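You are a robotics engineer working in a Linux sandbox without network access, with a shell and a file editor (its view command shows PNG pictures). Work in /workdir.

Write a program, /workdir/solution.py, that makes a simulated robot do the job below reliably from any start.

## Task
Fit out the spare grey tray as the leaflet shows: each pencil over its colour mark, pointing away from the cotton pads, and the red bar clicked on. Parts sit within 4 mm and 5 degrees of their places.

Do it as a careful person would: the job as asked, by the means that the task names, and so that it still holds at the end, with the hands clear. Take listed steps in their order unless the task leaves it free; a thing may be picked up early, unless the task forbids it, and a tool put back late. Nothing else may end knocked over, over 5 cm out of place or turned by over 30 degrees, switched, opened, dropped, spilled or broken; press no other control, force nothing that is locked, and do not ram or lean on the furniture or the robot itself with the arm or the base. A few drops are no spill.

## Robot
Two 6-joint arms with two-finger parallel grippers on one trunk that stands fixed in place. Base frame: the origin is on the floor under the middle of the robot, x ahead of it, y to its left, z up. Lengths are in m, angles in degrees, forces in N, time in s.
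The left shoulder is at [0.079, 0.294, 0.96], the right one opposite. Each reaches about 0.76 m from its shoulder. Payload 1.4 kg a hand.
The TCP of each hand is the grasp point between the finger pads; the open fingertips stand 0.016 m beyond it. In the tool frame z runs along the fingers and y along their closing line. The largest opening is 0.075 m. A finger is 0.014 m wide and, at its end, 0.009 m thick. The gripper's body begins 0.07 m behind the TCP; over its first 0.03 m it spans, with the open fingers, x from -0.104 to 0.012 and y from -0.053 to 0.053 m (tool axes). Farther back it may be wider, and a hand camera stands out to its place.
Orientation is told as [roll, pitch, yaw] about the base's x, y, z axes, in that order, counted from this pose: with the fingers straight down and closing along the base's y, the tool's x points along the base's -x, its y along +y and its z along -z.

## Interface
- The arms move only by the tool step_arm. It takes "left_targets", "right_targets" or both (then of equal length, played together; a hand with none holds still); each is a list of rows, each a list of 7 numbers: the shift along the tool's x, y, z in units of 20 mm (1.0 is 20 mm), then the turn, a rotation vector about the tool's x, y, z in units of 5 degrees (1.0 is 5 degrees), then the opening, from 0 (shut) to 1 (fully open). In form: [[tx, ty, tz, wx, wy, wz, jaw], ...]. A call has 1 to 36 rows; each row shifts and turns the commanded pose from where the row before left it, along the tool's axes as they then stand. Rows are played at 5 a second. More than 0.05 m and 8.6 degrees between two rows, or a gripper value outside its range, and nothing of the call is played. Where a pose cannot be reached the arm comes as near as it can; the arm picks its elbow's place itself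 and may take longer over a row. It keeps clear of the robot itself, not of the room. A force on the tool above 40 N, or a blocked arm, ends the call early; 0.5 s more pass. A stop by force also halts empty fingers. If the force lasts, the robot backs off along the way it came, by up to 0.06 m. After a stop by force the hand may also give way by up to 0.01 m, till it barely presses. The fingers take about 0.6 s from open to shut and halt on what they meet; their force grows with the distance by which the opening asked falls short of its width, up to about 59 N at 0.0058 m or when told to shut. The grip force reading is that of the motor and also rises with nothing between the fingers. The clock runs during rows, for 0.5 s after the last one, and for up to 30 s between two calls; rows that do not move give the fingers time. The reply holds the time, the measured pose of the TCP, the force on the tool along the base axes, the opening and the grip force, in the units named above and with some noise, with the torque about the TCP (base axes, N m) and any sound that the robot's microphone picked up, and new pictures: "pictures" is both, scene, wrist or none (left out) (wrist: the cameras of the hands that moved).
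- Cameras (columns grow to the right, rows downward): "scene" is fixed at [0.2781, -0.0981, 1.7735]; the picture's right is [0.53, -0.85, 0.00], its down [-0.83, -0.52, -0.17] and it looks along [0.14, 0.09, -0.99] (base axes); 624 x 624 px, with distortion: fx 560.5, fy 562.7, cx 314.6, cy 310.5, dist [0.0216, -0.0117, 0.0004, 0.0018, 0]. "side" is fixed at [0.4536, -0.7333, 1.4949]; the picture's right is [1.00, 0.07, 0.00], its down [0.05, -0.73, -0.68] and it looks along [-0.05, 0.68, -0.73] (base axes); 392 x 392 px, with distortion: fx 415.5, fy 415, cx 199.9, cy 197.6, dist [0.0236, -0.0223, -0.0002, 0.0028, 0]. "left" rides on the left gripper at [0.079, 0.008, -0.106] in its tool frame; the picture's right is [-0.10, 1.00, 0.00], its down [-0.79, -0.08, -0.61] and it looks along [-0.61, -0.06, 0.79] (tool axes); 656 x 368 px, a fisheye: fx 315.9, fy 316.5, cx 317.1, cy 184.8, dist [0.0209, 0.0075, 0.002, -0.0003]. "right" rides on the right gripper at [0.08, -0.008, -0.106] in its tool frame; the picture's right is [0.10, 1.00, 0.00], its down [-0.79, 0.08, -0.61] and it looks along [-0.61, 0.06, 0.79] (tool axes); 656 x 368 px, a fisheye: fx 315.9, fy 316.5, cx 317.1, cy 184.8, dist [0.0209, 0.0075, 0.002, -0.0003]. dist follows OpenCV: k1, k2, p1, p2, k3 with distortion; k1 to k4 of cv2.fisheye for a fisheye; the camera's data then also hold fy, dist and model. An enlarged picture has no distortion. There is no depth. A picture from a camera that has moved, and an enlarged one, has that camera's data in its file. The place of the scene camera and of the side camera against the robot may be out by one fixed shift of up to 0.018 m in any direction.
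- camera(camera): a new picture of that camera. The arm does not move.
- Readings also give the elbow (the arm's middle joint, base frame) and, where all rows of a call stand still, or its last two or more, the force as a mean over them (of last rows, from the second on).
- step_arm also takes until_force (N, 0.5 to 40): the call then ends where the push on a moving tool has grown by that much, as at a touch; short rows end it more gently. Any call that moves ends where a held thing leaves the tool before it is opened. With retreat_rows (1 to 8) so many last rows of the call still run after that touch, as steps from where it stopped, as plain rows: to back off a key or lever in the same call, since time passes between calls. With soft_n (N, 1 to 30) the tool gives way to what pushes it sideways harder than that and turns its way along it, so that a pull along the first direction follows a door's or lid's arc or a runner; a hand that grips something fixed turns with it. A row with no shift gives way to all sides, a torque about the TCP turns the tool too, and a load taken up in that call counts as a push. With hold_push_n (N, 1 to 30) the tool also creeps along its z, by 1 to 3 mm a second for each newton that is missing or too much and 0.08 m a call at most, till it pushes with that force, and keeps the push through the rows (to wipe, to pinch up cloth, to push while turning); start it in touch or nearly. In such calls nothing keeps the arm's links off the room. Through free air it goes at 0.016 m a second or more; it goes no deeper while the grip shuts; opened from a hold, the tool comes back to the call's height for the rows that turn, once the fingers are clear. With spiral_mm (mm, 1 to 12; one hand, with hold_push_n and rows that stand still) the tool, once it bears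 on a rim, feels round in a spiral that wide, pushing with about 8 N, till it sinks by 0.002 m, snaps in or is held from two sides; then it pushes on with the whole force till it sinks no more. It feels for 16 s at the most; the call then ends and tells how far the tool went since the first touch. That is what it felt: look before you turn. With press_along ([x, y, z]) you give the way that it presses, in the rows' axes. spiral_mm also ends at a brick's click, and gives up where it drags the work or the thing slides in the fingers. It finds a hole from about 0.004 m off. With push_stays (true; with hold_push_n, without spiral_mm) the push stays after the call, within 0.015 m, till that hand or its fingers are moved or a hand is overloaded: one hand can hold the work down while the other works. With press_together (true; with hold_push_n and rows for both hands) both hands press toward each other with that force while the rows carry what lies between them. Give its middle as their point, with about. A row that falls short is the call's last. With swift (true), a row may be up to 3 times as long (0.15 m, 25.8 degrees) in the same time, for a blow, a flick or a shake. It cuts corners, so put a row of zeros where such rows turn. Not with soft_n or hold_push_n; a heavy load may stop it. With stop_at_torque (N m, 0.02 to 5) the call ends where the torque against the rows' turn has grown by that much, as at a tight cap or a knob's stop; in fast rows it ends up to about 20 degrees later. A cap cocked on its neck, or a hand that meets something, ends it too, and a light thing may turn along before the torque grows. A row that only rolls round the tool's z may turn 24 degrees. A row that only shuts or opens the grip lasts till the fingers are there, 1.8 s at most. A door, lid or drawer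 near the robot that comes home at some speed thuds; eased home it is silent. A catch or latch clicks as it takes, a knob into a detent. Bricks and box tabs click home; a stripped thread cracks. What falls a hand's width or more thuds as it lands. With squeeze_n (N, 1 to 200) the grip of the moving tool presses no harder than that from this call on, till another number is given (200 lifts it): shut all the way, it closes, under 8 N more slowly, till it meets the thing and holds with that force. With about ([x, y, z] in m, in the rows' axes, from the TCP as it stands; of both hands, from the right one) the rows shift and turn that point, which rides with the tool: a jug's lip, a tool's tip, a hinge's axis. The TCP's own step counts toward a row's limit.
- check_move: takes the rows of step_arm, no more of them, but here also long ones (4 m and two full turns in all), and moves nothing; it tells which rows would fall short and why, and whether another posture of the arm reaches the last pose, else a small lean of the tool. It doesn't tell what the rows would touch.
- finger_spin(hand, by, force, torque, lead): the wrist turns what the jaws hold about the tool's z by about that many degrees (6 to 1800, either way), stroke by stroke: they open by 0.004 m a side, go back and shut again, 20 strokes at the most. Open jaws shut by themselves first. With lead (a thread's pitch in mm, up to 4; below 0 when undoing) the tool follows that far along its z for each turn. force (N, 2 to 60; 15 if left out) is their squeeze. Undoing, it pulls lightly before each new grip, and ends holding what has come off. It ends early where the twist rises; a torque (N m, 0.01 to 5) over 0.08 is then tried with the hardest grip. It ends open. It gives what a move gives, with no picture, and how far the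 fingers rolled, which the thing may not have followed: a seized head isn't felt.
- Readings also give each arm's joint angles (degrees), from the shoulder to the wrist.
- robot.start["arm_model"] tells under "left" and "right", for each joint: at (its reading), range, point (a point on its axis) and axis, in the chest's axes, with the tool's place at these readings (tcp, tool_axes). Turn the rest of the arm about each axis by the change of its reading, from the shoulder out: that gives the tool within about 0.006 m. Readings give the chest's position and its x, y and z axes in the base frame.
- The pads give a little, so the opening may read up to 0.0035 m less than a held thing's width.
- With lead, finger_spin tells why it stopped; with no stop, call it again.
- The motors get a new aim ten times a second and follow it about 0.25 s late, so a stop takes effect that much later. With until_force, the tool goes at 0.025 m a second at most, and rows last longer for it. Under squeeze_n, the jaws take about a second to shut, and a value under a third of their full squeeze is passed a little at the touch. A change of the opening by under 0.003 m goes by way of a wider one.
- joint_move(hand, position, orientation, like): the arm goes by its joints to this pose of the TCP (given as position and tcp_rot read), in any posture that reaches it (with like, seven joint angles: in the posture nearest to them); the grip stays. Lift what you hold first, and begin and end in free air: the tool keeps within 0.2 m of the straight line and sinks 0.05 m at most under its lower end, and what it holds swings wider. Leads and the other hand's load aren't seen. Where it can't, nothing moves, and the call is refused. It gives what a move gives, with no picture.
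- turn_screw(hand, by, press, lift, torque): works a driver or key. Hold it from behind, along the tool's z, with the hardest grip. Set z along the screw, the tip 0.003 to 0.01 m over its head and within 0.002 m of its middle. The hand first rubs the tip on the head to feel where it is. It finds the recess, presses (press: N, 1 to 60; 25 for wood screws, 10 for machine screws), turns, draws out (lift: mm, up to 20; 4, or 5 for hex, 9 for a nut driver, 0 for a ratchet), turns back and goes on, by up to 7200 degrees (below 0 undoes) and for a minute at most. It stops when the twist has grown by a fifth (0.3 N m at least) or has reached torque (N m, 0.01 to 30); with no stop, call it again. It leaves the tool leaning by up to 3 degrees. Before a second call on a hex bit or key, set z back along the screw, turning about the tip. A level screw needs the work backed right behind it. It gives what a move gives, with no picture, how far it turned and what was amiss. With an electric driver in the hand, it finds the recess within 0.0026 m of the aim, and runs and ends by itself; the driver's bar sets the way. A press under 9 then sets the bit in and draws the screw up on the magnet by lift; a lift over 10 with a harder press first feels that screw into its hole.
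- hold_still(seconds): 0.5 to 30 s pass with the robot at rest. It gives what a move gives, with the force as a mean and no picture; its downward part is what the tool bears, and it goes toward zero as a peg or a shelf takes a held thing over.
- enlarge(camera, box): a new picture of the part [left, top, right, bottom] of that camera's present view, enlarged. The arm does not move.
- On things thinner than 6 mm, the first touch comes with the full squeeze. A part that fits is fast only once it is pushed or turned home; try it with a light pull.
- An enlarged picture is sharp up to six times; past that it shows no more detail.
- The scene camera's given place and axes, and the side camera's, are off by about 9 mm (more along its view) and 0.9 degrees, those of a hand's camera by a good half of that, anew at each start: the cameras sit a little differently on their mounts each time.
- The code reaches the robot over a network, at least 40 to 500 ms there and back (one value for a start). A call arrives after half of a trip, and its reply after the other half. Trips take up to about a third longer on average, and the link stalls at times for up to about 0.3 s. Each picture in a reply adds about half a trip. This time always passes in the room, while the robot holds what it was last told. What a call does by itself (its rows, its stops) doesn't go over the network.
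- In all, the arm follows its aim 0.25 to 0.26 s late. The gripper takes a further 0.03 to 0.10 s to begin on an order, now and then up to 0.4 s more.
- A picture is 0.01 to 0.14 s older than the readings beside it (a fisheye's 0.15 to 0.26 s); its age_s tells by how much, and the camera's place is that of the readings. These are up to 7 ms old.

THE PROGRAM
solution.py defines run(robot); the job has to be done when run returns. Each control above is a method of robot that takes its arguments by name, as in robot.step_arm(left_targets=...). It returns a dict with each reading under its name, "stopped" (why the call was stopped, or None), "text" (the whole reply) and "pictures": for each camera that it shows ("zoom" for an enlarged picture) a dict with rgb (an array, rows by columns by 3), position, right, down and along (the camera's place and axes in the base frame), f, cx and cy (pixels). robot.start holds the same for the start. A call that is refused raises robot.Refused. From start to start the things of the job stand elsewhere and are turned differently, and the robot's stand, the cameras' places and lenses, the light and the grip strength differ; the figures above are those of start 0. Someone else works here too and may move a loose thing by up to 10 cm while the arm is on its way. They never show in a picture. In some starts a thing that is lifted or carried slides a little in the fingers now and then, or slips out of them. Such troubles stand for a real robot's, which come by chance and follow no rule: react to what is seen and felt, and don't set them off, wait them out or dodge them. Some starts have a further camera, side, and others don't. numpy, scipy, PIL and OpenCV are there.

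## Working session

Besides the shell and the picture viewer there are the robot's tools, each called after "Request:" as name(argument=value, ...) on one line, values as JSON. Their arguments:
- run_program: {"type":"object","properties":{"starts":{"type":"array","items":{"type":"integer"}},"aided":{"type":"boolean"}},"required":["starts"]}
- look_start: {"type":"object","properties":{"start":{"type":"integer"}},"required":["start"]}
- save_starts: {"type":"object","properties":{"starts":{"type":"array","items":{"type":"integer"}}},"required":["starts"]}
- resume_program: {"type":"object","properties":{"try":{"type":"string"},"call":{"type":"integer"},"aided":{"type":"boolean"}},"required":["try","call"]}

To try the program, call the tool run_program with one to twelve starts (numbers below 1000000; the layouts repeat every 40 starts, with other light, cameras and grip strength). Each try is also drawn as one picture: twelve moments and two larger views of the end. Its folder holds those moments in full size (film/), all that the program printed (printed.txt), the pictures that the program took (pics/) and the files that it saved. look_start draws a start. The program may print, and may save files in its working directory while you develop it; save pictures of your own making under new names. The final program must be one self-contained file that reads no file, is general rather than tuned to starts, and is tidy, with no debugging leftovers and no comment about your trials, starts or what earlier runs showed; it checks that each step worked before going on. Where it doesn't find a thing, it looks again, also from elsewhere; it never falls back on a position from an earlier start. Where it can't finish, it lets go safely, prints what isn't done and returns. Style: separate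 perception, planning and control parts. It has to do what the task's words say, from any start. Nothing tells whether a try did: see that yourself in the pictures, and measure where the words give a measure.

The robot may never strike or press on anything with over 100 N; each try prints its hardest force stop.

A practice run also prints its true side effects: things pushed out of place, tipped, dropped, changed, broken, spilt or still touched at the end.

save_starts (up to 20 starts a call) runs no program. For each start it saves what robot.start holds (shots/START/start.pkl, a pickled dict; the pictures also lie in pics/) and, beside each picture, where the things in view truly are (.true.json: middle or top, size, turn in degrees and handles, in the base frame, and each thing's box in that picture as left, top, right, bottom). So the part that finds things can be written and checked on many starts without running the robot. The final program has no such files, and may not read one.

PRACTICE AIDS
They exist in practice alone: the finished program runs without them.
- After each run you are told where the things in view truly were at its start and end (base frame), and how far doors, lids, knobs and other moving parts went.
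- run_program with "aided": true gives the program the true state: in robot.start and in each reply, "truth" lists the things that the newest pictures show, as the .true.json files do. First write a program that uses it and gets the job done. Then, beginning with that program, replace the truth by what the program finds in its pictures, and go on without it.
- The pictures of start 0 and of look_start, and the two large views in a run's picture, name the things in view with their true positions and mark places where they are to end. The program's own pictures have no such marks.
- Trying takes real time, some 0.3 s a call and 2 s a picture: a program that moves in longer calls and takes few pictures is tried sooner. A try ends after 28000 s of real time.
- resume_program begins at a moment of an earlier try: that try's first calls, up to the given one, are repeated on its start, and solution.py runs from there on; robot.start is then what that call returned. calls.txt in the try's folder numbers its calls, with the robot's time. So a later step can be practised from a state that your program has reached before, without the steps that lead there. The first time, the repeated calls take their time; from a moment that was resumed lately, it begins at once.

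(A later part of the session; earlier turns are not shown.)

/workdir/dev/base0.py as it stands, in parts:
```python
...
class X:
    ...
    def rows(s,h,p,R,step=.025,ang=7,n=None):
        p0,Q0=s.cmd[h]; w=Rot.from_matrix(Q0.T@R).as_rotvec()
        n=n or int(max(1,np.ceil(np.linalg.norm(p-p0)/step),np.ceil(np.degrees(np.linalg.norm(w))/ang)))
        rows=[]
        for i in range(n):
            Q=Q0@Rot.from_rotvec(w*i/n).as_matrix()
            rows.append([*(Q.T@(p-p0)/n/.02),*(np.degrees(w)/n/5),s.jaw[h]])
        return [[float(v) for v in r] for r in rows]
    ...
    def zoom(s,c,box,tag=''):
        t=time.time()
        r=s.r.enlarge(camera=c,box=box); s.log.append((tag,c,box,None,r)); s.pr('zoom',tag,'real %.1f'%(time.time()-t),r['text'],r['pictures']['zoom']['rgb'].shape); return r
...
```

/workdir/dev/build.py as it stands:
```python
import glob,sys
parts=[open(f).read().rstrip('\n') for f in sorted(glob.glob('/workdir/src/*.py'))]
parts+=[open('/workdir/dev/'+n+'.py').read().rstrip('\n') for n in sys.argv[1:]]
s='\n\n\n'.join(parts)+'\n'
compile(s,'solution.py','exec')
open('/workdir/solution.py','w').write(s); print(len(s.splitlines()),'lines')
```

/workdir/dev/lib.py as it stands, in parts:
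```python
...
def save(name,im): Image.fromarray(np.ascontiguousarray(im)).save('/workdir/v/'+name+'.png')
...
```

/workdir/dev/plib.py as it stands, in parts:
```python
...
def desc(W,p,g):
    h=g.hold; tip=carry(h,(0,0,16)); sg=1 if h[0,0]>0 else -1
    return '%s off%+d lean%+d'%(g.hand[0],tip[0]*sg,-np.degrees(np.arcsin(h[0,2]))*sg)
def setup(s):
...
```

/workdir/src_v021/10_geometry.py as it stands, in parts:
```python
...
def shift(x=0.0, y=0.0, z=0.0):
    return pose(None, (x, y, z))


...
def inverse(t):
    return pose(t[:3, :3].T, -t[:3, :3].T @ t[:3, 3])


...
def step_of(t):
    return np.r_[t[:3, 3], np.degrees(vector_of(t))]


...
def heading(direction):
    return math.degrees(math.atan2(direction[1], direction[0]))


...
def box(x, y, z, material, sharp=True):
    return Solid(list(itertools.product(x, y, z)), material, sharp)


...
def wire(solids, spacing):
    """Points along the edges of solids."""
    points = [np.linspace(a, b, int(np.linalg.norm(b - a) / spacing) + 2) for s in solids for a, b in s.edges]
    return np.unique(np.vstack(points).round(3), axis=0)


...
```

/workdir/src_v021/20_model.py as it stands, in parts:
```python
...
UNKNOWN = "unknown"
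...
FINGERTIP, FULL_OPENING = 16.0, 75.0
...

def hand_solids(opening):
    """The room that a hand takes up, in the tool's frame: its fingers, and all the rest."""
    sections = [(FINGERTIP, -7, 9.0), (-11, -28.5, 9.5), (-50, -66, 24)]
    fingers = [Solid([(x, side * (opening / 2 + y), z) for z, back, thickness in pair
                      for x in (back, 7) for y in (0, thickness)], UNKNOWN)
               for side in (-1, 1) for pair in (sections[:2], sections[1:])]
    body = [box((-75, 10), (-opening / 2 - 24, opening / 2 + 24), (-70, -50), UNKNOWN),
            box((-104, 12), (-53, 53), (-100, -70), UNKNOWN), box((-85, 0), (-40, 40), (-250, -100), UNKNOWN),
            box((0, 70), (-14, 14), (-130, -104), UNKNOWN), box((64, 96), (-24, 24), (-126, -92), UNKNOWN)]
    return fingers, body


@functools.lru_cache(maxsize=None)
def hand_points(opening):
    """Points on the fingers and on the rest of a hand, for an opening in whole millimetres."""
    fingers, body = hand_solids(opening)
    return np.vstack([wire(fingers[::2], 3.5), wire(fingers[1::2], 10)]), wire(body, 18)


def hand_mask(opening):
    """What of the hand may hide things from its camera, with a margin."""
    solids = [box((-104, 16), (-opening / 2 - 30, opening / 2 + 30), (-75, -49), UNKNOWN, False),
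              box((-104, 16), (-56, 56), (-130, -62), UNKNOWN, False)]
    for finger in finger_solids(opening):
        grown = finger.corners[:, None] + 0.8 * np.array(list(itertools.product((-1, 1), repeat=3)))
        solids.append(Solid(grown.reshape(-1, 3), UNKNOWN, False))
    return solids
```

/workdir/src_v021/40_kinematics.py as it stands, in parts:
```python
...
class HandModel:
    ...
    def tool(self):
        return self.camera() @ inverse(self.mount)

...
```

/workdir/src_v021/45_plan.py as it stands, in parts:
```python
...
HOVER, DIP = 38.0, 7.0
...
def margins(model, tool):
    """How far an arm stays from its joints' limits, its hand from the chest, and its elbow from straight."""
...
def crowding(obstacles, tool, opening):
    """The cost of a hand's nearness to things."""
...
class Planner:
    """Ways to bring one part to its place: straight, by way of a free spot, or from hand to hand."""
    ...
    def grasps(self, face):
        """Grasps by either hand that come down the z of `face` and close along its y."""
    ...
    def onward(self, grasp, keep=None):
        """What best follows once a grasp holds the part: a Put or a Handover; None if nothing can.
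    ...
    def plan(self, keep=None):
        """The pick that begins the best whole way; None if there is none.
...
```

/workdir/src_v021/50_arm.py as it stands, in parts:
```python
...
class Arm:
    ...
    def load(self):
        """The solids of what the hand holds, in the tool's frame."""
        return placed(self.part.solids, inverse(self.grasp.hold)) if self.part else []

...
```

```bash
cd /workdir && python - <<'E'
import re
p='src/20_model.py'; s=open(p).read()
a=s.index('def hand_solids'); b=s.index('def hand_mask')
s=s[:a]+'''def hand_solids(opening):
    """The room that a hand takes up, in the tool's frame: its fingers, in steps from the tips, and all the rest."""
    fingers = [box((back, 7), (side * opening / 2, side * (opening / 2 + thickness)), z, UNKNOWN)
               for z, back, thickness in (((2.5, FINGERTIP), -7, 9), ((-14, 2.5), -30.5, 9.5),
                                          ((-35, -14), -51, 18), ((-70, -35), -88, 25)) for side in (-1, 1)]
    body = [box((-104, 12), (-53, 53), (-100, -70), UNKNOWN), box((-85, 0), (-40, 40), (-250, -100), UNKNOWN),
            box((0, 70), (-14, 14), (-130, -104), UNKNOWN), box((64, 96), (-24, 24), (-126, -92), UNKNOWN)]
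    return fingers, body


@functools.lru_cache(maxsize=None)
def hand_points(opening):
    """Points on the fingers and on the rest of a hand, for an opening in whole millimetres."""
    fingers, body = hand_solids(opening)
    return np.vstack([wire(fingers[:2], 3.5), wire(fingers[2:4], 5), wire(fingers[4:], 11)]), wire(body, 18)


'''+s[b:]
open(p,'w').write(s)
E
cat dev/t24.py; cat dev/plib.py; grep -n "def wire" -A14 src/10_geometry.py; grep -n "def clearance" -A22 src/10_geometry.py; ls shots
```

```text
exec(open('/workdir/dev/plib.py').read())
for s in map(int,sys.argv[1:]):
    W,M,O=setup(s)
    print('start',s,O[:2])
    for p in W.parts:
        txt=''
        for leg in range(3):
            t0=time.time(); P=Planner(W,M,p); k=P.plan()
            if k is None: txt+=' NO PLAN'; break
            o=P.onward(k.grasp); roll=step_of(inverse(p.pose)@k.tool@inverse(k.grasp.hold))[3]
            txt+=' | %.1f %s roll%+d open%d'%(k.cost,desc(W,p,k.grasp),roll,k.opening-k.grasp.width)
            if isinstance(o,Handover):
                txt+=' HANDOVER %s at %s'%(desc(W,p,o.grasp),step_of(o.place).round()); o=P.onward(o.grasp)
            txt+=(' -> %s'%(step_of(inverse(p.goal)@o.place)[:4].round() if p.kind=='pencil' else (o.place-p.goal)[2,3].round(1)) if o.final else ' STOP %s'%step_of(o.place)[[0,1,5]].round())+' %.1fs'%(time.time()-t0)
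            if o.final: break
            p.pose=o.place
        p.pose=p.goal
        print('  %-18s'%p.name,txt,flush=True)
exec(open('/workdir/dev/lib.py').read())
def desc(W,p,g):
    h=g.hold; tip=carry(h,(0,0,16)); sg=1 if h[0,0]>0 else -1
    return '%s off%+d lean%+d'%(g.hand[0],tip[0]*sg,-np.degrees(np.arcsin(h[0,2]))*sg)
def setup(s):
    d,T=start(s); O=np.r_[tray_xy(T),748]; W=World(); M={}
    for h in('left','right'):
        K=Kinematics(d,h); M[h]=HandModel(K,shift(79,8,-106),K.solve(tool_reading(d,h))); M[h].begin(shift(*O))
    rests=[t for t in T if tname(t)=='rest']
    for p in W.parts:
        if p.kind=='pencil': p.pose=shift(RACK_X[RACK.index(p.material)],RACK_Y,RACK_Z)@turn(Z_AXIS,90 if p.material in('turquoise','orange') else -90); continue
        t=rests.pop() if p.material=='rest' else [t for t in T if tname(t)==p.material][0]
        p.pose=W.resting(p,tpose(t,O)@turn(X_AXIS,90 if t['tilt']>60 else 0))
    return W,M,O
138:def wire(solids, spacing):
139-    """Points along the edges of solids."""
140-    points = [np.linspace(a, b, int(np.linalg.norm(b - a) / spacing) + 2) for s in solids for a, b in s.edges]
141-    return np.unique(np.vstack(points).round(3), axis=0)
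142-
143-
144-def cast(solids, origin, directions):
145-    """For each ray: the index of the first solid hit (-1: none), its range and its normal."""
146-    count = len(directions)
147-    index, ranges, normals = np.full(count, -1), np.full(count, np.inf), np.zeros((count, 3))
148-    origin = np.asarray(origin, float)
149-    for i, solid in enumerate(solids):
150-        middle = (solid.corners.min(0) + solid.corners.max(0)) / 2
151-        radius2 = ((solid.corners - middle) ** 2).sum(1).max()
152-        offset = middle - origin
168:def clearance(solids, points):
169-    """How far each point lies outside the nearest solid (a lower bound; negative inside)."""
170-    result = np.full(len(points), np.inf)
171-    low, high = points.min(0) - 40, points.max(0) + 40
172-    for solid in solids:
173-        if (solid.corners.min(0) < high).all() and (solid.corners.max(0) > low).all():
174-            result = np.minimum(result, (solid.planes[:, :3] @ points.T
175-                                         + solid.planes[:, 3:]).max(0))
176-    return result
0
1
10
11
12
13
14
15
16
17
18
19
2
3
4
40
41
42
43
44
45
46
47
48
49
5
50
51
52
53
54
55
56
57
58
59
6
7
8
9
```

```bash
cd /workdir && cat > dev/t25.py <<'E'
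exec(open('/workdir/dev/plib.py').read())
for s in map(int,sys.argv[1:]):
    W,M,O=setup(s); out=[]; T0=time.time()
    for p in W.parts:
        txt=''
        for leg in range(3):
            P=Planner(W,M,p); k=P.plan()
            if k is None: txt+='NOPLAN'; break
            o=P.onward(k.grasp); roll=step_of(inverse(p.pose)@k.tool@inverse(k.grasp.hold))[3]
            txt+='%.0f'%k.cost
            if isinstance(o,Handover): txt+='H'; o=P.onward(o.grasp)
            if o.final:
                d=step_of(inverse(p.goal)@o.place); lift=(o.place-p.goal)[2,3]
                if lift>.1 and (p.kind!='pencil' or lift>3): txt+='^%.0f'%lift
                break
            txt+='S'; p.pose=o.place
        p.pose=p.goal; out.append(p.name[:2]+txt)
    print(s,O[:2].round(),' '.join(out),'%.0fs'%(time.time()-T0),flush=True)
E
python dev/build.py >/dev/null; (python dev/t25.py 0 1 2 3 4 5 6 7 8 9 > /tmp/a.txt 2>&1 &  python dev/t25.py 10 11 12 13 14 15 16 17 18 19 > /tmp/b.txt 2>&1; wait); cat /tmp/a.txt /tmp/b.txt
```

```text
0 [356. -95.] di2 fi2 se0 pi4^11 pu2^5 bl2^8 tu3^8 gr2^8 ye2^8 or2^8 re4^15 co0 gr0^2 pi3^3 re3 38s
1 [406. -45.] di2 fi3 se4^2 pi4^11 pu2^8 bl3^8 tu2^8 gr2^8 ye2^8 or2^8 re4^15 co1 gr0^2 pi1^3 re4 37s
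2 [256. -95.] di5 fi5 se18H pi3^15 pu2^8 bl2^8 tu4^11 gr2^11 ye5^15 or5^15 re6^15 co0 grNOPLAN piNOPLAN re3 54s
3 [306.  55.] di1 fi4 se7S0 pi3^15 pu2^8 bl2^8 tu2^8 gr2^8 ye2^8 or2^11 re3^15 co1 gr4^2 pi4^2 re7S0 39s
4 [306.  55.] di1 fi2 se1 pi3^15 pu2^8 bl2^8 tu2^8 gr2^8 ye2^8 or2^11 re3^15 co1 gr4^2 pi2^3 re1 33s
5 [356. -95.] di2 fi0 seNOPLAN pi4^11 pu2^5 bl2^8 tu3^8 gr2^8 ye2^8 or2^8 re4^15 co0 gr1^2 pi0^2 re1 39s
6 [306. -95.] di4 fi0 se7S1 pi3^15 pu2^8 bl2^8 tu3^8 gr2^8 ye2^8 or2^11 re3^15 co0 gr1^3 pi1^3 re4 28s
7 [ 256. -145.] di5 fi2 se7S2 pi3^15 pu2^8 bl3^8 tu3^11 gr3^11 ye5^15 or6^15 re6^15 co7 grNOPLAN piNOPLAN re3 52s
8 [256.   5.] di4 fi2 se7 pi3^15 pu2^8 bl2^11 tu2^11 gr2^11 ye5^15 or4^15 re6^15 co12 grNOPLAN piNOPLAN re2 50s
9 [356.   5.] di0 fi2 se5 pi3^15 pu2^8 bl2^8 tu2^8 gr2^8 ye2^8 or2^8 re3^15 co1 gr6^3 pi2^3 re0 27s
10 [406. -45.] di2 fi1 se1 pi4^11 pu2^8 bl3^8 tu2^8 gr2^8 ye2^8 or2^8 re4^15 co1 gr0^2 pi1^3 re11 39s
11 [406.  55.] di1 fi1 se11 pi3^15 pu2^8 bl3^8 tu2^8 gr2^8 ye2^8 or2^8 re3^15 co4 gr3^3 pi5^3 re2 32s
12 [356. -45.] di1 fi0 se7 pi3^15 pu2^8 bl2^8 tu2^8 gr2^8 ye2^8 or2^8 re3^15 co1 gr1^2 pi20H^2 re0 38s
13 [306. -95.] di4 fi13 se7 pi3^15 pu2^8 bl2^8 tu3^8 gr2^8 ye2^8 or2^11 re3^15 co0 gr1^3 pi1^3 re6S0 39s
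14 [256. -45.] di4 fi3 se4 pi3^15 pu2^8 bl2^11 tu2^11 gr2^11 ye5^15 or4^15 re6^15 co0 grNOPLAN piNOPLAN re14H^2 49s
15 [406. -95.] di2 fi0 se7 pi4^11 pu3^5 bl3^5 tu3^5 gr3^5 ye2^8 or2^8 re5^15 co0 gr2^2 pi0^2 re1 37s
16 [406.   5.] di1 fi8 se2 pi3^15 pu2^8 bl3^8 tu2^8 gr2^8 ye2^8 or2^8 re3^15 co2 gr1^3 pi2^3 re1 35s
17 [306. -95.] di4 fi0 se0 pi3^15 pu2^8 bl2^8 tu3^8 gr2^8 ye2^8 or2^11 re3^15 co0 gr1^3 pi1^3 re1 29s
18 [356. -45.] di1 fi2 se8 pi3^15 pu2^8 bl2^8 tu2^8 gr2^8 ye2^8 or2^8 re3^15 co1 gr2^3 pi0^2 re0 39s
19 [306. -95.] di4 fi2 se0 pi3^15 pu2^8 bl2^8 tu3^8 gr2^8 ye2^8 or2^11 re3^15 co0 gr1^3 pi1^3 re0 32s
```

```bash
cd /workdir && ls v | head -50; ls runs/001*/pics | head -20
```

```text
a.png
b.png
m0.png
m1.pngls: cannot access 'runs/001*/pics': No such file or directory
```

```bash
cd /workdir && ls runs | head -20; ls pics | head; ls runs/022_start2 | head -5;  ls runs/022_start2/pics | head -5
```

```text
002_start0
004_start0
005_start14
005_start5
006_start0
007_start0
008_start3
008_start8
009_start10
009_start17
009_start2
009_start7
010_start0
011_start0
011_start3
012_start0
012_start3
013_start0
014_start0
015_start0
calls.txt
film
film.png
o013.jpg
o015.jpg
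000_left.json
000_left.png
000_right.json
000_right.png
000_scene.json
```

View /workdir/start0/pics/000_scene.png

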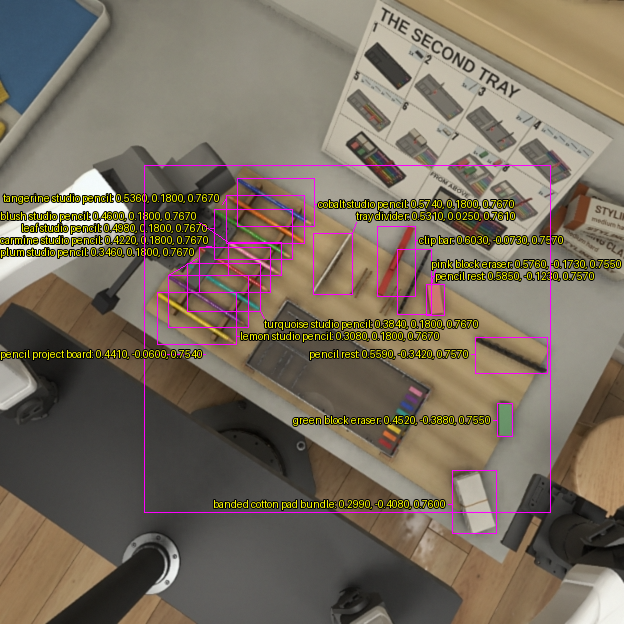

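```bash
cd /workdir && ls runs/002_start0/pics pics/* | head -40; ls dev
```

```text
runs/002_start0/pics:
000_left.json
000_left.png
000_right.json
000_right.png
000_scene.json
000_scene.png
000_side.json
000_side.png
001_zoom.json
001_zoom.png
002_zoom.json
002_zoom.png
003_zoom.json
003_zoom.png
004_zoom.json
004_zoom.png
005_zoom.json
005_zoom.png
006_zoom.json
006_zoom.png
007_zoom.json
007_zoom.png
ba.py
base0.py
build.py
dbg.py
err.py
lib.py
model0.py
ov.py
p1.py
p2.py
plib.py
r1.py
r10.py
r11.py
r12.py
r13.py
r14.py
r17.sh
r2.py
r3.py
r4.py
r5.py
r6.py
r7.py
r8.py
r9.py
replay.py
rlib.py
sum.sh
t1.py
t10.py
t11.py
t12.py
t13.py
t14.py
t15.py
t16.py
t17.py
t18.py
t19.py
t2.py
t20.py
t21.py
t22.py
t23.py
t24.py
t25.py
t26.py
t27.py
t28.py
t29.py
t3.py
t30.py
t31.py
t32.py
t33.py
t34.py
t35.py
t4.py
t5.py
t6.py
t7.py
t8.py
t9.py
tl.py
tray.py
x1.py
x2.py
x3.py
x4.py
x5.py
x6.py
x7.py
x8.py
xb.py
xc.py
xp.py
xs.py
xs2.pyls: cannot access 'pics/*': No such file or directory
```

```bash
cd /workdir && python - <<'E'
from PIL import Image
import glob
fs=sorted(glob.glob('runs/002_start0/pics/*zoom.png'))[:12]
im=Image.new('RGB',(4*200,3*200))
for i,f in enumerate(fs): im.paste(Image.open(f).resize((200,200)),(i%4*200,i//4*200))
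im.save('v/a.png'); print(len(fs),Image.open(fs[0]).size)
E
```

```text
7 (624, 624)
```

View /workdir/v/a.png

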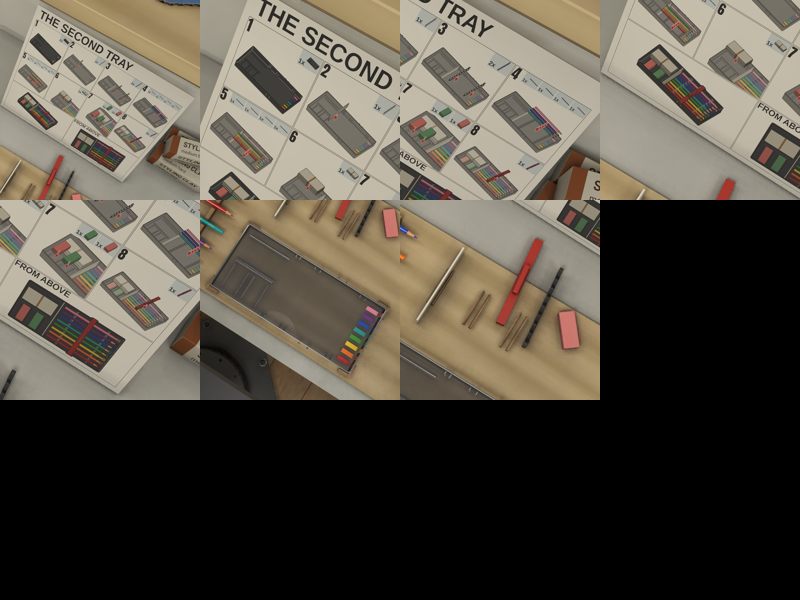

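```bash
cd /workdir && cat > dev/t36.py <<'E'
exec(open('/workdir/dev/plib.py').read())
for s in map(int,sys.argv[1:]):
    W,M,O=setup(s); print(s,O,M['left'].kinematics.low,M['left'].kinematics.high)
    for p in W.parts[:-3]: p.pose=p.goal
    for p in W.parts[-3:-1]:
        P=Planner(W,M,p); rows=[]
        for g in P.grasps(np.eye(4)):
            T=p.goal@g.hold; m=np.minimum(margins(M[g.hand],T),margins(M[g.hand],shift(z=HOVER)@T))
            lift=next((l for l in range(0,25) if crowding(P.obstacles,shift(z=l)@T,g.width+7)<np.inf),99)
            if m[0]>-12 and m[1]>8 and T[2,2]<-.65 and lift<20: rows.append('%s yaw%d sl%.0f ch%.0f ^%d'%(desc(W,p,g),heading(-T[:3,0]),m[0],min(m[1],99),lift))
        print(' ',p.name,'; '.join(rows)); p.pose=p.goal
E
python dev/t36.py 2 8 | cut -c1-1500
```

```text
2 [256. -95. 748.] [-148.  -88.    2.  -88.    2. -118.] [173. 118. 175.  88. 178. 118.]
  green eraser l off+15 lean-29 yaw0 sl20 ch16 ^16; r off+15 lean-29 yaw0 sl23 ch16 ^16; l off-15 lean+20 yaw180 sl-1 ch99 ^0; r off-15 lean+20 yaw180 sl-4 ch99 ^0; l off-15 lean+28 yaw180 sl-6 ch99 ^1; r off-15 lean+28 yaw180 sl-10 ch99 ^1; l off+0 lean-29 yaw0 sl17 ch32 ^16; r off+0 lean-29 yaw0 sl21 ch32 ^16; r off+0 lean+10 yaw180 sl-0 ch99 ^0; l off+0 lean+20 yaw180 sl-3 ch99 ^0; r off+0 lean+20 yaw180 sl-7 ch99 ^0; l off+0 lean+28 yaw180 sl-8 ch99 ^1; r off+0 lean+28 yaw180 sl-12 ch99 ^1; l off-15 lean-20 yaw0 sl24 ch23 ^15; r off-15 lean-20 yaw0 sl28 ch23 ^15; r off+15 lean+10 yaw180 sl-3 ch99 ^0; l off+15 lean+20 yaw180 sl-5 ch99 ^0; r off+15 lean+20 yaw180 sl-9 ch99 ^0; l off+15 lean+28 yaw180 sl-10 ch99 ^1
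  pink eraser l off+15 lean-29 yaw0 sl24 ch16 ^17; r off+15 lean-29 yaw0 sl19 ch16 ^17; l off-15 lean+20 yaw180 sl-5 ch99 ^0; r off-15 lean+20 yaw180 sl-1 ch99 ^0; l off-15 lean+28 yaw180 sl-10 ch99 ^1; r off-15 lean+28 yaw180 sl-6 ch99 ^1; r off-15 lean+36 yaw180 sl-12 ch99 ^1; l off+0 lean-29 yaw0 sl21 ch32 ^17; r off+0 lean-29 yaw0 sl16 ch32 ^17; l off+0 lean+10 yaw180 sl-1 ch99 ^0; l off+0 lean+20 yaw180 sl-7 ch99 ^0; r off+0 lean+20 yaw180 sl-3 ch99 ^0; r off+0 lean+28 yaw180 sl-8 ch99 ^1; l off-15 lean-20 yaw0 sl28 ch23 ^15; r off-15 lean-20 yaw0 sl24 ch23 ^15; l off+15 lean+10 yaw180 sl-3 ch99 ^0; l off+15 lean+20 yaw180 sl-9 ch99 ^0; r off+15 lean+20 yaw180 sl-5 ch99 ^0; r off+15 lean+28 yaw180 sl-10 ch99 ^1
8 [256.   5. 748.] [-148.  -88.    2.  -88.    2. -118.] [173. 118. 175.  88. 178. 118.]
  green eraser l off+15 lean-29 yaw0 sl27 ch16 ^16; r off+15 lean-29 yaw0 sl11 ch16 ^16; l off-15 lean+10 yaw180 sl-4 ch99 ^2; l off-15 lean+20 yaw180 sl-11 ch99 ^0; r off-15 lean+28 yaw180 sl-2 ch99 ^1; r off-15 lean+36 yaw180 sl-7 ch99 ^1; l off+0 lean-29 yaw0 sl25 ch32 ^16; r off+0 lean-29 yaw0 sl7 ch32 ^16; l off+0 lean+0 yaw180 sl-0 ch99 ^0; l off+0 lean+10 yaw180 sl-7 ch99 ^0; r off+0 lean+28 yaw180 sl-4 ch99 ^1; r off+0 lean+36 yaw180 sl-9 ch99 ^1; l off-15 lean-20 yaw0 sl32 ch23 ^15; r off-15 lean-20 yaw0 sl15 ch23 ^15; l off+15 lean+0 yaw180 sl-3 ch99 ^0; l off+15 lean+10 yaw180 sl-9 ch99 ^0; r off+15 lean+20 yaw180 sl-1 ch99 ^0; r off+15 lean+28 yaw180 sl-6 ch99 ^1; r off+15 lean+36 yaw180 sl-11 ch99 ^1
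  pink eraser l off+15 lean-29 yaw0 sl29 ch16 ^17; r off+15 lean-29 yaw0 sl-2 ch16 ^17; l off-15 lean+0 yaw180 sl-2 ch99 ^4; l off-15 lean+10 yaw180 sl-10 ch99 ^2; r off-15 lean+36 yaw180 sl-4 ch99 ^1; l off+0 lean-29 yaw0 sl27 ch32 ^17; r off+0 lean-29 yaw0 sl-11 ch99 ^17; l off+0 lean+0 yaw180 sl-6 ch99 ^0; r off+0 lean+28 yaw180 sl-1 ch99 ^1; r off+0 lean+36 yaw180 sl-6 ch99 ^1; l off-15 lean-20 yaw0 sl34 ch23 ^15; r off-15 lean-20 yaw0 sl3 ch23 ^15; l off+15 lean-10 yaw180 sl-3 ch99 ^0; l off+15 lean+0 yaw180 sl-9 ch99 ^0; r off+15 lean+20 yaw180 sl2 ch8 ^0; r off+15 lean+28 yaw180 sl-3 ch99 ^1; r off+15 lean+36 yaw180 sl-8 ch99 ^1
```

```bash
cd /workdir && cat dev/p1.py | head -40; python dev/p1.py 022 | tail -70 | cut -c1-110
```

```text
import re,sys,glob,numpy as np
V=r'\(([-\d. ]+)\)'
def v(s): return np.array([float(x) for x in s.split()])
rows=[]; trk=[]; inp=[]
for d in sorted(sum([glob.glob('runs/%s_start*'%r) for r in sys.argv[1:]],[])):
    hand=None; st=None
    for l in open(d+'/out.txt'):
        m=re.search(r'track (\w+) pencil sh.*TRUE-est '+V,l)
        if m: trk.append((d[5:],m[1],v(m[2])[1]))
        m=re.search(r'in_hand (\w+) pencil sh.* d '+V+'.*TRUE-est '+V,l)
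        if m: st=dict(c=m[1],dh=v(m[2])[0],h=v(m[3])[1],err=0,cr=None,low=None,open=False); continue
        if st is None: continue
        m=re.search(r'lower '+V,l)
        if m: st['low']=v(m[1])
        m=re.search(r'creep '+V,l)
        if m and not st['open']: st['cr']=v(m[1])
        if ' jaw ' in l: st['open']=True
        m=re.search(r'in_place (\w+) pencil sh.* d '+V+'.*TRUE-est '+V,l)
        if m and m[1]==st['c'] and st['low'] is not None and abs(st['low'][1])<5 and abs(st['low'][0])<6:
            y=-v(m[2])[0]+v(m[3])[1]; aim=-st['low'][0]
            rows.append((d[5:],st['c'],st['dh'],st['h'],st['cr'][1],aim,st['low'][2],y,v(m[3])[1],y-aim-st['h']-st['cr'][1])); st=None
a=np.array([r[2:] for r in rows])
for r in rows:
    if abs(r[7]-r[5])>2.4 or abs(r[9])>1.8: print('%-12s %-9s dh %5.1f handerr %5.1f arm %5.1f aim %5.1f lift %4.1f true %5.1f seenerr %5.1f drop %5.1f'%r)
np.set_printoptions(precision=2,suppress=True)
a[:,5]-=a[:,3]
print(len(a),'cols dh handerr arm aim lift true-aim seenerr drop'); print(a.mean(0)); print(a.std(0))
for c in 'pink purple blue turquoise green yellow orange red'.split():
    k=[r[1]==c for r in rows]; t=[x[2] for x in trk if x[1]==c]; print(c,a[k].mean(0)[[1,2,4,5,6,7]],a[k].std(0)[[1,2,5,6,7]],'track %.2f %.2f'%(np.mean(t),np.std(t)))
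022_start1   turquoise dh   1.8 handerr  -0.3 arm   0.3 aim  -0.0 lift  8.0 true  -2.0 seenerr  -1.6 drop  -2.
022_start10  red       dh  -2.4 handerr  -3.7 arm   0.7 aim   4.5 lift 15.0 true   2.0 seenerr  -1.0 drop   0.
022_start14  blue      dh   0.3 handerr   0.2 arm   2.7 aim  -4.0 lift 11.0 true   1.0 seenerr  -0.1 drop   2.
022_start3   blue      dh  -0.1 handerr   2.2 arm   0.6 aim  -4.0 lift  8.0 true  -1.0 seenerr   0.9 drop   0.
022_start3   turquoise dh   0.9 handerr   1.9 arm   0.4 aim  -0.0 lift  8.0 true   4.0 seenerr   1.9 drop   1.
022_start5   red       dh  -1.6 handerr  -1.9 arm   0.5 aim   4.5 lift 15.0 true   2.0 seenerr  -1.6 drop  -1.
022_start7   red       dh  -2.7 handerr   0.2 arm  -0.8 aim   4.5 lift 15.0 true   2.0 seenerr   1.4 drop  -1.
022_start8   red       dh  -0.1 handerr   1.7 arm   0.7 aim   4.5 lift 15.0 true   7.0 seenerr   4.5 drop   0.
022_start9   pink      dh  -1.8 handerr   0.8 arm   0.7 aim  -0.0 lift 11.0 true   3.0 seenerr   1.0 drop   1.
022_start9   purple    dh  -0.6 handerr   0.9 arm   0.9 aim  -0.0 lift  5.0 true   4.0 seenerr   0.7 drop   2.
022_start9   yellow    dh   0.9 handerr   0.7 arm  -0.6 aim  -0.0 lift  8.0 true   2.0 seenerr   0.1 drop   1.
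022_start9   red       dh  -0.2 handerr  -1.1 arm  -2.7 aim   4.5 lift 15.0 true   0.0 seenerr  -1.2 drop  -0.
77 cols dh handerr arm aim lift true-aim seenerr drop
[-0.2   0.22  0.03  0.01 10.98  0.46  0.37  0.21]
[1.04 1.08 0.85 2.11 3.43 1.7  1.23 0.92]
pink [-0.3   0.32 14.2   0.9   0.5   0.88] [1.   0.58 1.22 0.88 0.44] track 0.39 0.95
purple [0.29 0.08 8.3  0.8  0.3  0.43] [0.93 0.53 1.66 1.12 0.79] track 0.36 1.01
blue [ 0.3   0.35  9.5   1.1  -0.19  0.45] [0.91 1.11 1.92 1.49 0.98] track 0.10 0.74
turquoise [ 0.99 -0.45  9.85  0.3   0.28 -0.24] [0.91 0.79 1.95 1.28 1.13] track -0.44 1.26
green [ 0.58  0.05  9.7   0.7  -0.02  0.07] [1.08 0.55 1.1  0.76 0.69] track 0.64 0.95
yellow [ 0.12 -0.32 10.33  0.11  0.82  0.31] [0.66 0.76 1.45 0.97 0.93] track -0.36 1.20
orange [ 0.18  0.26 11.33  0.44  0.79  0.01] [0.77 0.79 0.96 0.84 0.8 ] track -0.18 0.64
red [-0.47 -0.06 15.   -0.83  0.62 -0.31] [1.49 1.09 2.16 1.76 0.76] track 0.04 0.76
```

```bash
cd /workdir && cat > dev/p3.py <<'E'
import pickle,sys,glob,numpy as np,re
# true final state relative to the tray, from the recorded truth
N=dict(carmine=0,tangerine=1,lemon=2,leaf=3,turquoise=4,cobalt=5,plum=6,blush=7)
for d in sorted(sum([glob.glob('runs/%s_start*'%r) for r in sys.argv[1:]],[])):
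    R=pickle.load(open(d+'/rec.pkl','rb')); last={}; first=None; hist=[]
    for n,k,x in R:
        t=x.get('truth') or []
        t=t.get('things',[]) if isinstance(t,dict) else t
        for q in t:
            if 'centre' in q: last[q['name']]=np.array(q['centre'])*1000
        if 'spare grey tray' in last:
            first=last['spare grey tray'] if first is None else first; hist.append(last['spare grey tray']-first)
    T=last['spare grey tray']
    print(d[5:],'tray moved',(T-first)[:2],'range y',np.min(hist,0)[1],np.max(hist,0)[1],[int(round(last[c+' studio pencil'][1]-T[1]+58)) for c in list(N)[::-1]])
E
python dev/p3.py 022; cat dev/replay.py | head -60; cat dev/r13.py | head -40
```

```text
022_start1 tray moved [1. 1.] range y -1.0 1.0 [0, 1, -3, 0, 1, -1, -1, 3]
022_start10 tray moved [-1.  0.] range y -1.0 0.0 [0, 1, -2, 3, -1, -1, -1, 3]
022_start12 tray moved [ 0. -2.] range y -2.0 0.0 [1, 0, -3, -2, 0, -2, -4, 4]
022_start14 tray moved [-1. -1.] range y -2.0 0.0 [2, 3, 2, 1, 1, 333, 333, 333]
022_start2 tray moved [0. 1.] range y 0.0 1.0 [2, 1, -4, -2, 1, 0, -1, 3]
022_start3 tray moved [-1.  0.] range y -1.0 1.0 [0, 1, -2, 3, 2, 1, 0, 4]
022_start5 tray moved [ 0. -1.] range y -1.0 0.0 [0, 1, -1, 0, 2, 2, 1, 3]
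022_start7 tray moved [-1.  1.] range y -1.0 1.0 [1, -1, -5, -1, -3, -2, -2, 1]
022_start8 tray moved [-1.  0.] range y 0.0 1.0 [2, 3, -3, 2, 1, 1, 1, 7]
022_start9 tray moved [-1.  0.] range y 0.0 0.0 [3, 3, -1, 2, 1, 3, 3, 1]
exec(open('/workdir/dev/rlib.py').read())
import types
TN={'red':'carmine','orange':'tangerine','yellow':'lemon','green':'leaf','turquoise':'turquoise','blue':'cobalt','purple':'plum','pink':'blush','divider':'divider','rest':'rest','pads':'cotton','green eraser':'green block','pink eraser':'pink block','bar':'clip bar'}
def f1(v): return '('+' '.join('%.1f'%x for x in v)+')'
def cases(run,tags,only=None):
    run=run.replace('s','_start'); R=load(run); S=pickle.load(open(f'/workdir/runs/{run}/sights.pkl','rb'))
    o=[np.array(t['centre'])*1000-[175,120,13] for t in R[0][2].get('truth',[]) if t['name']=='tray divider']
    for s in S:
        if s['tag'] not in tags or (only and s['n'] not in only): continue
        W=World()
        for p,(a,b,c) in zip(W.parts,s['parts']): p.pose,p.seated,p.fitted=a,b,c
        x=R[s['n']][2]; v=View(pic(x['pictures'][s['hand']])); v.pose=s['pose']; v.hand=placed(hand_mask(s['opening']),s['tool'])
        L=Lookout.__new__(Lookout); L.world=W; part=W.parts[s['part']]
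        T=[dict(t,at=np.array(t['centre'])*1000-o[0]) for t in x.get('truth',[]) if TN[part.material] in t['name']]
        arm=types.SimpleNamespace(part=part,pose=s['tool'],opening=s['opening'],grasp=Grasp(s['hand'],s.get('hold'),0,0,None))
        yield s,v,L,part,arm,T
def terr(T,P):
    if not T or P is None: return None,None
    t=min(T,key=lambda t:np.linalg.norm(t['at']-P[:3,3])); return t['at']-P[:3,3],t
import pickle,numpy as np
np.set_printoptions(precision=2,suppress=True,linewidth=170)
O=pickle.load(open('/tmp/e1.pkl','rb'))+pickle.load(open('/tmp/e2.pkl','rb'))
for tag in('track','in_hand','in_place'):
    for side in(-1,1):
        A=[o for o in O if o[0]==tag and o[1]==side]; R=np.array([o[5] for o in A if o[5]])
        if len(R)==0: print(tag,side,len(A),0); continue
        print(tag,side,len(A),len(R),'err',np.percentile(R[:,0],[0,5,25,50,75,95,100]),'sd',np.sqrt(np.percentile(R[:,1],[5,50,95])),'wood',np.percentile(R[:,2],[0,5,50,95,100]))
        print('    ',[(o[2],o[3],o[4],round(float(o[5][0]),1)) for o in A if o[5] and abs(o[5][0]-np.median(R[:,0]))>2.5*max(1,np.sqrt(o[5][1]))][:8])
```

```bash
cd /workdir && cat src/31_fit.py src/32_locate.py; cat dev/rlib.py
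```

```text
def tone_of(materials, normals):
    """The expected log colour of faces, up to the picture's own brightness and cast."""
    return np.array([TONES[m] for m in materials]) - SIDE_SHADE * (1 - normals[:, 2:].clip(0, 1))


def shade_split(tones):
    """Log colours as two hue values and a brightness that counts for less."""
    r, g, b = np.moveaxis(tones, -1, 0)
    return np.stack([(r - g) * 0.7, (r + g - 2 * b) * 0.41, (r + g + b) * 0.2], -1)


class Outline:
    """Points on those edges of a body at which a view should show a change of colour or shade."""

    def __init__(self, view, solids, body_pose, scenery, spacing=6.0):
        body = placed(solids, body_pose)
        eye = view.pose[:3, 3]
        points, tangents, inward, owners = self._edge_points(view, body, eye, spacing)
        pixels = view.project(points)
        along = unit(view.project(points + 0.2 * tangents) - pixels)
        normals = along[:, ::-1] * [1, -1]
        normals *= -np.sign(((view.project(points + 0.2 * inward) - pixels) * normals).sum(1))[:, None]

        everything = body + list(scenery)
        names = np.array([s.material for s in everything] + [UNKNOWN])
        probes = pixels + np.array([-0.5, -1.6, 0.6, 2.0])[:, None, None] * normals
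        index, ranges, faces = cast(everything, eye, view.rays(probes.reshape(-1, 2)))
        seen, ranges, faces = names[index].reshape(4, -1), ranges.reshape(4, -1), faces.reshape(4, -1, 3)
        own = np.linalg.norm(points - eye, axis=1)
        slack = 1.0 + 6 * own / view.focal[0]
        keep = ((seen[0] == names[owners]) & (seen[1] == seen[0]) & (seen[2] == seen[3])
                & (seen[0] != UNKNOWN) & (seen[2] != UNKNOWN)
                & ((seen[2] != seen[0]) | np.isin(seen[0], CREASED))
                & (np.abs(ranges[0] - own) < 3 * slack) & (ranges[2] > own - slack))
        contrast = np.zeros((len(points), 3))
        if keep.any():
            contrast[keep] = shade_split(tone_of(seen[3][keep], faces[3][keep])
                                         - tone_of(seen[1][keep], faces[1][keep]))
        keep &= np.linalg.norm(contrast, axis=1) > 0.11
        self.view, self.normals, self.contrast = view, normals[keep], contrast[keep]
        self.tolerance = 1.0 + 0.25 * view.focal[0] / own[keep]
        self.points, self.materials = carry(inverse(body_pose), points[keep]), seen[0][keep]
        self.faint = (seen[2] == seen[0])[keep]

    @staticmethod
    def _edge_points(view, body, eye, spacing):
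        """Evenly spaced points on outlines and creases, their tangents, and the way into a face."""
        rows = []
        for i, solid in enumerate(body):
            if len(solid.edges):
                facing = solid.planes[:, :3] @ eye + solid.planes[:, 3] > 0
                front = facing[solid.sides]
                light = solid.planes[solid.sides, 2].clip(0, 1)
                creases = front.all(1) & (np.ptp(light, axis=1) > 0.5)
                useful = (front.sum(1) == 1) | creases
                lit = solid.sides[np.arange(len(front)), (front * (1 + light)).argmax(1)]
                rows.append((solid.edges[useful], solid.middles[lit[useful]], np.full(useful.sum(), i)))
        edges, middles, owners = map(np.concatenate, zip(*rows))
        shares = np.linspace(0, 1, 13)
        spans = edges[:, 1] - edges[:, 0]
        track = view.project(edges[:, :1] + shares[:, None] * spans[:, None])
        run = np.linalg.norm(np.diff(track, axis=1), axis=2).clip(1e-6, 400)
        run = np.cumsum(np.pad(run, ((0, 0), (1, 0))), axis=1)
        which, places = [np.zeros(0, int)], [np.zeros(0)]
        for k in np.flatnonzero((run[:, -1] > 3) & view.shows(track, -60).any(1)):
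            count = max(1, int(run[k, -1] / spacing))
            places.append(np.interp((np.arange(count) + 0.5) / count * run[k, -1], run[k], shares))
            which.append(np.full(count, k))
        which, places = np.concatenate(which), np.concatenate(places)
        points = edges[which, 0] + places[:, None] * spans[which]
        inside = view.shows(view.project(points), 4)
        points, which = points[inside], which[inside]
        return points, unit(spans[which]), unit(middles[which] - points), owners[which]

    def search(self, pixels, reach):
        """Offsets along the normals to the edges that look as expected, and which were found."""
        steps = np.arange(-math.ceil(reach) - 3, math.ceil(reach) + 3.1, 0.5)
        along = self.normals[:, ::-1] * [1, -1]
        line = pixels[:, None] + steps[None, :, None] * self.normals[:, None]
        tones = sum(self.view.sample(line + k * along[:, None]) for k in (-1.2, 0, 1.2)) / 3
        before = (tones[:, 1:-11] + tones[:, 2:-10] + tones[:, 3:-9]) / 3
        after = (tones[:, 11:-1] + tones[:, 10:-2] + tones[:, 9:-3]) / 3
        change = shade_split(after - before)
        size = np.linalg.norm(self.contrast, axis=1)[:, None]
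        match = (change * self.contrast[:, None]).sum(2) / size
        stray = np.sqrt(np.maximum((change ** 2).sum(2) - match ** 2, 0))
        score = (np.minimum(match, size + 0.1 * match) - 0.25 * (match - 1.8 * size).clip(0, 2 * size)
                 - 0.5 * stray) / size
        rows = np.arange(len(pixels))
        best = (score * (1 - 0.3 * (steps[6:-6] / (reach + 1)) ** 2)).argmax(1)
        colours = np.exp(tones)
        direction = unit(np.exp(after[rows, best]) - np.exp(before[rows, best]))
        slope = ((colours[:, 2:] - colours[:, :-2]) * direction[:, None]).sum(2)
        window = best[:, None] + 5 + np.arange(-3, 4)
        peak = window[rows, slope[rows[:, None], window].argmax(1)]
        window = peak[:, None] + np.arange(-2, 3)
        weight = np.maximum(slope[rows[:, None], window] - 0.4 * slope[rows, peak][:, None], 0) + 1e-9
        offsets = (weight * steps[window + 1]).sum(1) / weight.sum(1)
        found = (score[rows, best] > np.minimum(0.22, 0.08 / size[:, 0])) & (match[rows, best] > 0.05)
        found &= self.view.shows(pixels, 3)
        return offsets, found


class Fit:
    """A body's pose fitted to its edges in some views.

    `spread` (6 x k) holds the small motions, in the body's frame, that the guess may be out by.
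    `share` is the part of the edge points that lie on an edge of the picture after the fit;
    a crease, which the light may hide, does not count against it.
    """

    def __init__(self, views, solids, guess, spread, scenery, reach):
        self.guess, self.spread, self.pose = guess, np.asarray(spread, float), guess
        self.state = np.zeros(self.spread.shape[1])
        self.information = np.eye(len(self.state))
        self.share, self.count, self.missed = 0.0, 0, 0
        drawn = None
        for limit in self._reaches(reach):
            if drawn is None or self._moved(drawn) > 1.5:
                self.outlines = [Outline(v, solids, self.pose, scenery) for v in views]
                self.outlines = [o for o in self.outlines if len(o.points)]
                drawn = self.pose
            if not self.outlines:
                return
            self._improve(limit)

    @staticmethod
    def _reaches(reach):
        while reach > 3:
            yield reach
            reach *= 0.6
        yield from (3, 2.5)

    def _moved(self, drawn):
        return np.percentile(np.linalg.norm(self._pixels(self.pose) - self._pixels(drawn), axis=1), 90)

    def _pixels(self, t):
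        return np.concatenate([o.view.project(carry(t, o.points)) for o in self.outlines])

    def _pose_at(self, state):
        return self.guess @ nudge(self.spread @ state)

    def _improve(self, reach):
        normals = np.concatenate([o.normals for o in self.outlines])
        pixels = self._pixels(self.pose)
        searches = [o.search(o.view.project(carry(self.pose, o.points)), reach) for o in self.outlines]
        offsets, found = map(np.concatenate, zip(*searches))
        slopes = np.stack([((self._pixels(self._pose_at(self.state + 0.01 * e)) - pixels)
                            * normals).sum(1) / 0.01 for e in np.eye(len(self.state))], 1)
        _, group, sizes = np.unique(np.concatenate([o.materials for o in self.outlines]),
                                    return_inverse=True, return_counts=True)
        trust = found / (1 + sizes[group] / 70) / (EDGE_NOISE + 0.15 * reach) ** 2
        step = np.zeros_like(self.state)
        for scale in np.geomspace(max(reach * 0.7, 1.0), max(reach * 0.25, 0.6), 6):
            weights = trust / (1 + ((offsets - slopes @ step) / scale) ** 2) ** 2
            self.information = slopes.T @ (weights[:, None] * slopes) + np.eye(len(step))
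            step = np.linalg.solve(self.information, slopes.T @ (weights * offsets) - self.state)
        self.state = self.state + step
        self.pose = self._pose_at(self.state)
        tolerance = np.concatenate([o.tolerance for o in self.outlines])
        self.matched = found & (np.abs(offsets - slopes @ step) < tolerance)
        self.count = self.matched.sum()
        self.missed = (~self.matched & ~np.concatenate([o.faint for o in self.outlines])).sum()
        self.share = self.count / max(self.count + self.missed, 1)
class CameraFix:
    """A camera's pose in the board's frame, from the known things that its views show.

    `guess` and `covariance` (small motions in the camera's frame) tell what is known before;
    `riders` are things that move with the camera, in its frame.
    """

    def __init__(self, views, solids, guess, covariance, riders=(), reach=8.0):
        for view in views:
            view.pose = guess
        spread = -adjoint(guess) @ np.linalg.cholesky(covariance)
        fit = Fit(views, solids, np.eye(4), spread, placed(riders, guess), reach)
        self.pose = inverse(fit.pose) @ guess
        self.share, self.count, self.missed = fit.share, fit.count, fit.missed
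        back = np.linalg.inv(np.linalg.cholesky(covariance))
        self.information = back.T @ (fit.information - np.eye(6)) @ back
        for view in views:
            view.pose = self.pose


def silhouette(view, solids):
    """The pixels of a view that some solids cover."""
    columns, rows = view.size
    grid = np.stack(np.meshgrid(np.arange(0.0, columns, 4), np.arange(0.0, rows, 4)), -1)
    covered = cast(solids, view.pose[:3, 3], view.rays(grid.reshape(-1, 2)))[0] >= 0
    covered = ndimage.binary_dilation(covered.reshape(grid.shape[:2]))
    return np.kron(covered, np.ones((4, 4), bool))[:rows, :columns]


def overhead(view, frame, xs, ys, z, hidden):
    """A picture's log colours on a level grid (rows along y), and where the picture shows it."""
    grid = np.stack(np.broadcast_arrays(xs[None], ys[:, None], z), -1)
    pixels = view.project(carry(frame, grid))
    shown = view.shows(pixels)
    columns, rows = np.int32(pixels[shown]).T
    shown[shown] = ~hidden[rows, columns]
    return view.sample(pixels), shown


def match_board(view, solids, yaws, reach, blinds=()):
    """Poses of a camera, best first, at which its picture lies best on the board's pattern.

    They are sought from the view's present pose, turned by `yaws` and shifted by up to `reach`.
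    """
    cell = 4.0
    xs, ys = (np.arange(low - 12, high + 12, cell) for low, high in (BOARD_X, BOARD_Y))
    eye = np.array([0, 0, 1e5])
    grid = np.stack(np.broadcast_arrays(xs[None], ys[:, None], 0), -1).reshape(-1, 3)
    tones = np.array([TONES.get(s.material, TONES["wall"]) for s in solids])[cast(solids, eye, unit(grid - eye))[0]]
    pattern = cv2.GaussianBlur(np.float32(shade_split(tones).reshape(len(ys), len(xs), 3)), (0, 0), 0.7)
    wide_xs, wide_ys = (np.arange(v[0] - reach, v[-1] + reach, cell) for v in (xs, ys))
    hidden = silhouette(view, blinds)
    guesses = []
    for yaw in yaws:
        tones, shown = overhead(view, turn(Z_AXIS, yaw), wide_xs, wide_ys, 0, hidden)
        picture = np.float32(shade_split(tones))
        picture[~shown] = picture[shown].mean(0) if shown.any() else 0
        scores = cv2.matchTemplate(picture, pattern, cv2.TM_CCOEFF_NORMED)
        _, score, _, (column, row) = cv2.minMaxLoc(scores)
        board = turn(Z_AXIS, yaw) @ shift(wide_xs[column] - xs[0], wide_ys[row] - ys[0])
        guesses.append((score, inverse(board) @ view.pose))
    return [guess for _, guess in sorted(guesses, key=lambda g: -g[0])[:4]]


def fit_mount(views, lens, opening):
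    """A hand camera's pose on the tool, from the fingers in its views; None if they do not show."""
    scenery = [box((-3000, 3000), (-3000, 3000), (300, 310), "backdrop", False),
               box((-310, -300), (-3000, 3000), (-3000, 3000), "backdrop", False),
               box((-104, 14), (-80, 80), (-110, -54), UNKNOWN, False)]
    views = [copy.copy(view) for view in views]
    for view in views:
        view.pose = lens
    fingers, spread = finger_solids(opening), np.diag([4, 4, 4, 1, 1, 1])
    rough = max((Fit([view], fingers, np.eye(4), spread, scenery, 35) for view in views), key=lambda f: f.share)
    fit = Fit(views, fingers, rough.pose, spread, scenery, 6)
    return inverse(fit.pose) @ lens if fit.share > 0.55 else None
exec(open('/workdir/dev/lib.py').read())
def load(run):
    """recorded calls with their pictures"""
    d=f'/workdir/runs/{run}'; R=pickle.load(open(d+'/rec.pkl','rb'))
    files={}
    for f in sorted(glob.glob(d+'/pics/*.png')): files.setdefault(f.split('_')[-1][:-4],[]).append(f)
    for n,k,x in R:
        for c,p in x['pictures'].items():
            p['file']=files[c].pop(0) if files.get(c) else None
    return R
def pic(p): return dict(p,rgb=np.array(Image.open(p['file']).convert('RGB')))
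def lags(R):
    st=R[0][2]; K={h:Kinematics(st,h) for h in('left','right')}; cmd={h:tool_reading(st,h) for h in K}; last=dict(cmd); out=[]
    for i,(n,k,x) in enumerate(R[1:],1):
        if n=='joint_move': h=k['hand']; cmd[h]=last[h]; out.append((i,h,None,None,None))
        if n=='step_arm':
            for h in K:
                if h+'_targets' in k:
                    P=[K[h].solve(cmd[h])]
                    for r in k[h+'_targets']:
                        cmd[h]=cmd[h]@nudge(np.r_[np.array(r[:3])*20,np.array(r[3:6])*5]); P.append(K[h].solve(cmd[h]))
                    out.append((i,h,np.array(P),K[h].solve(last[h]),K[h].solve(tool_reading(x,h))))
        if 'left_position' in x: last={h:tool_reading(x,h) for h in K}
    return K,out
```

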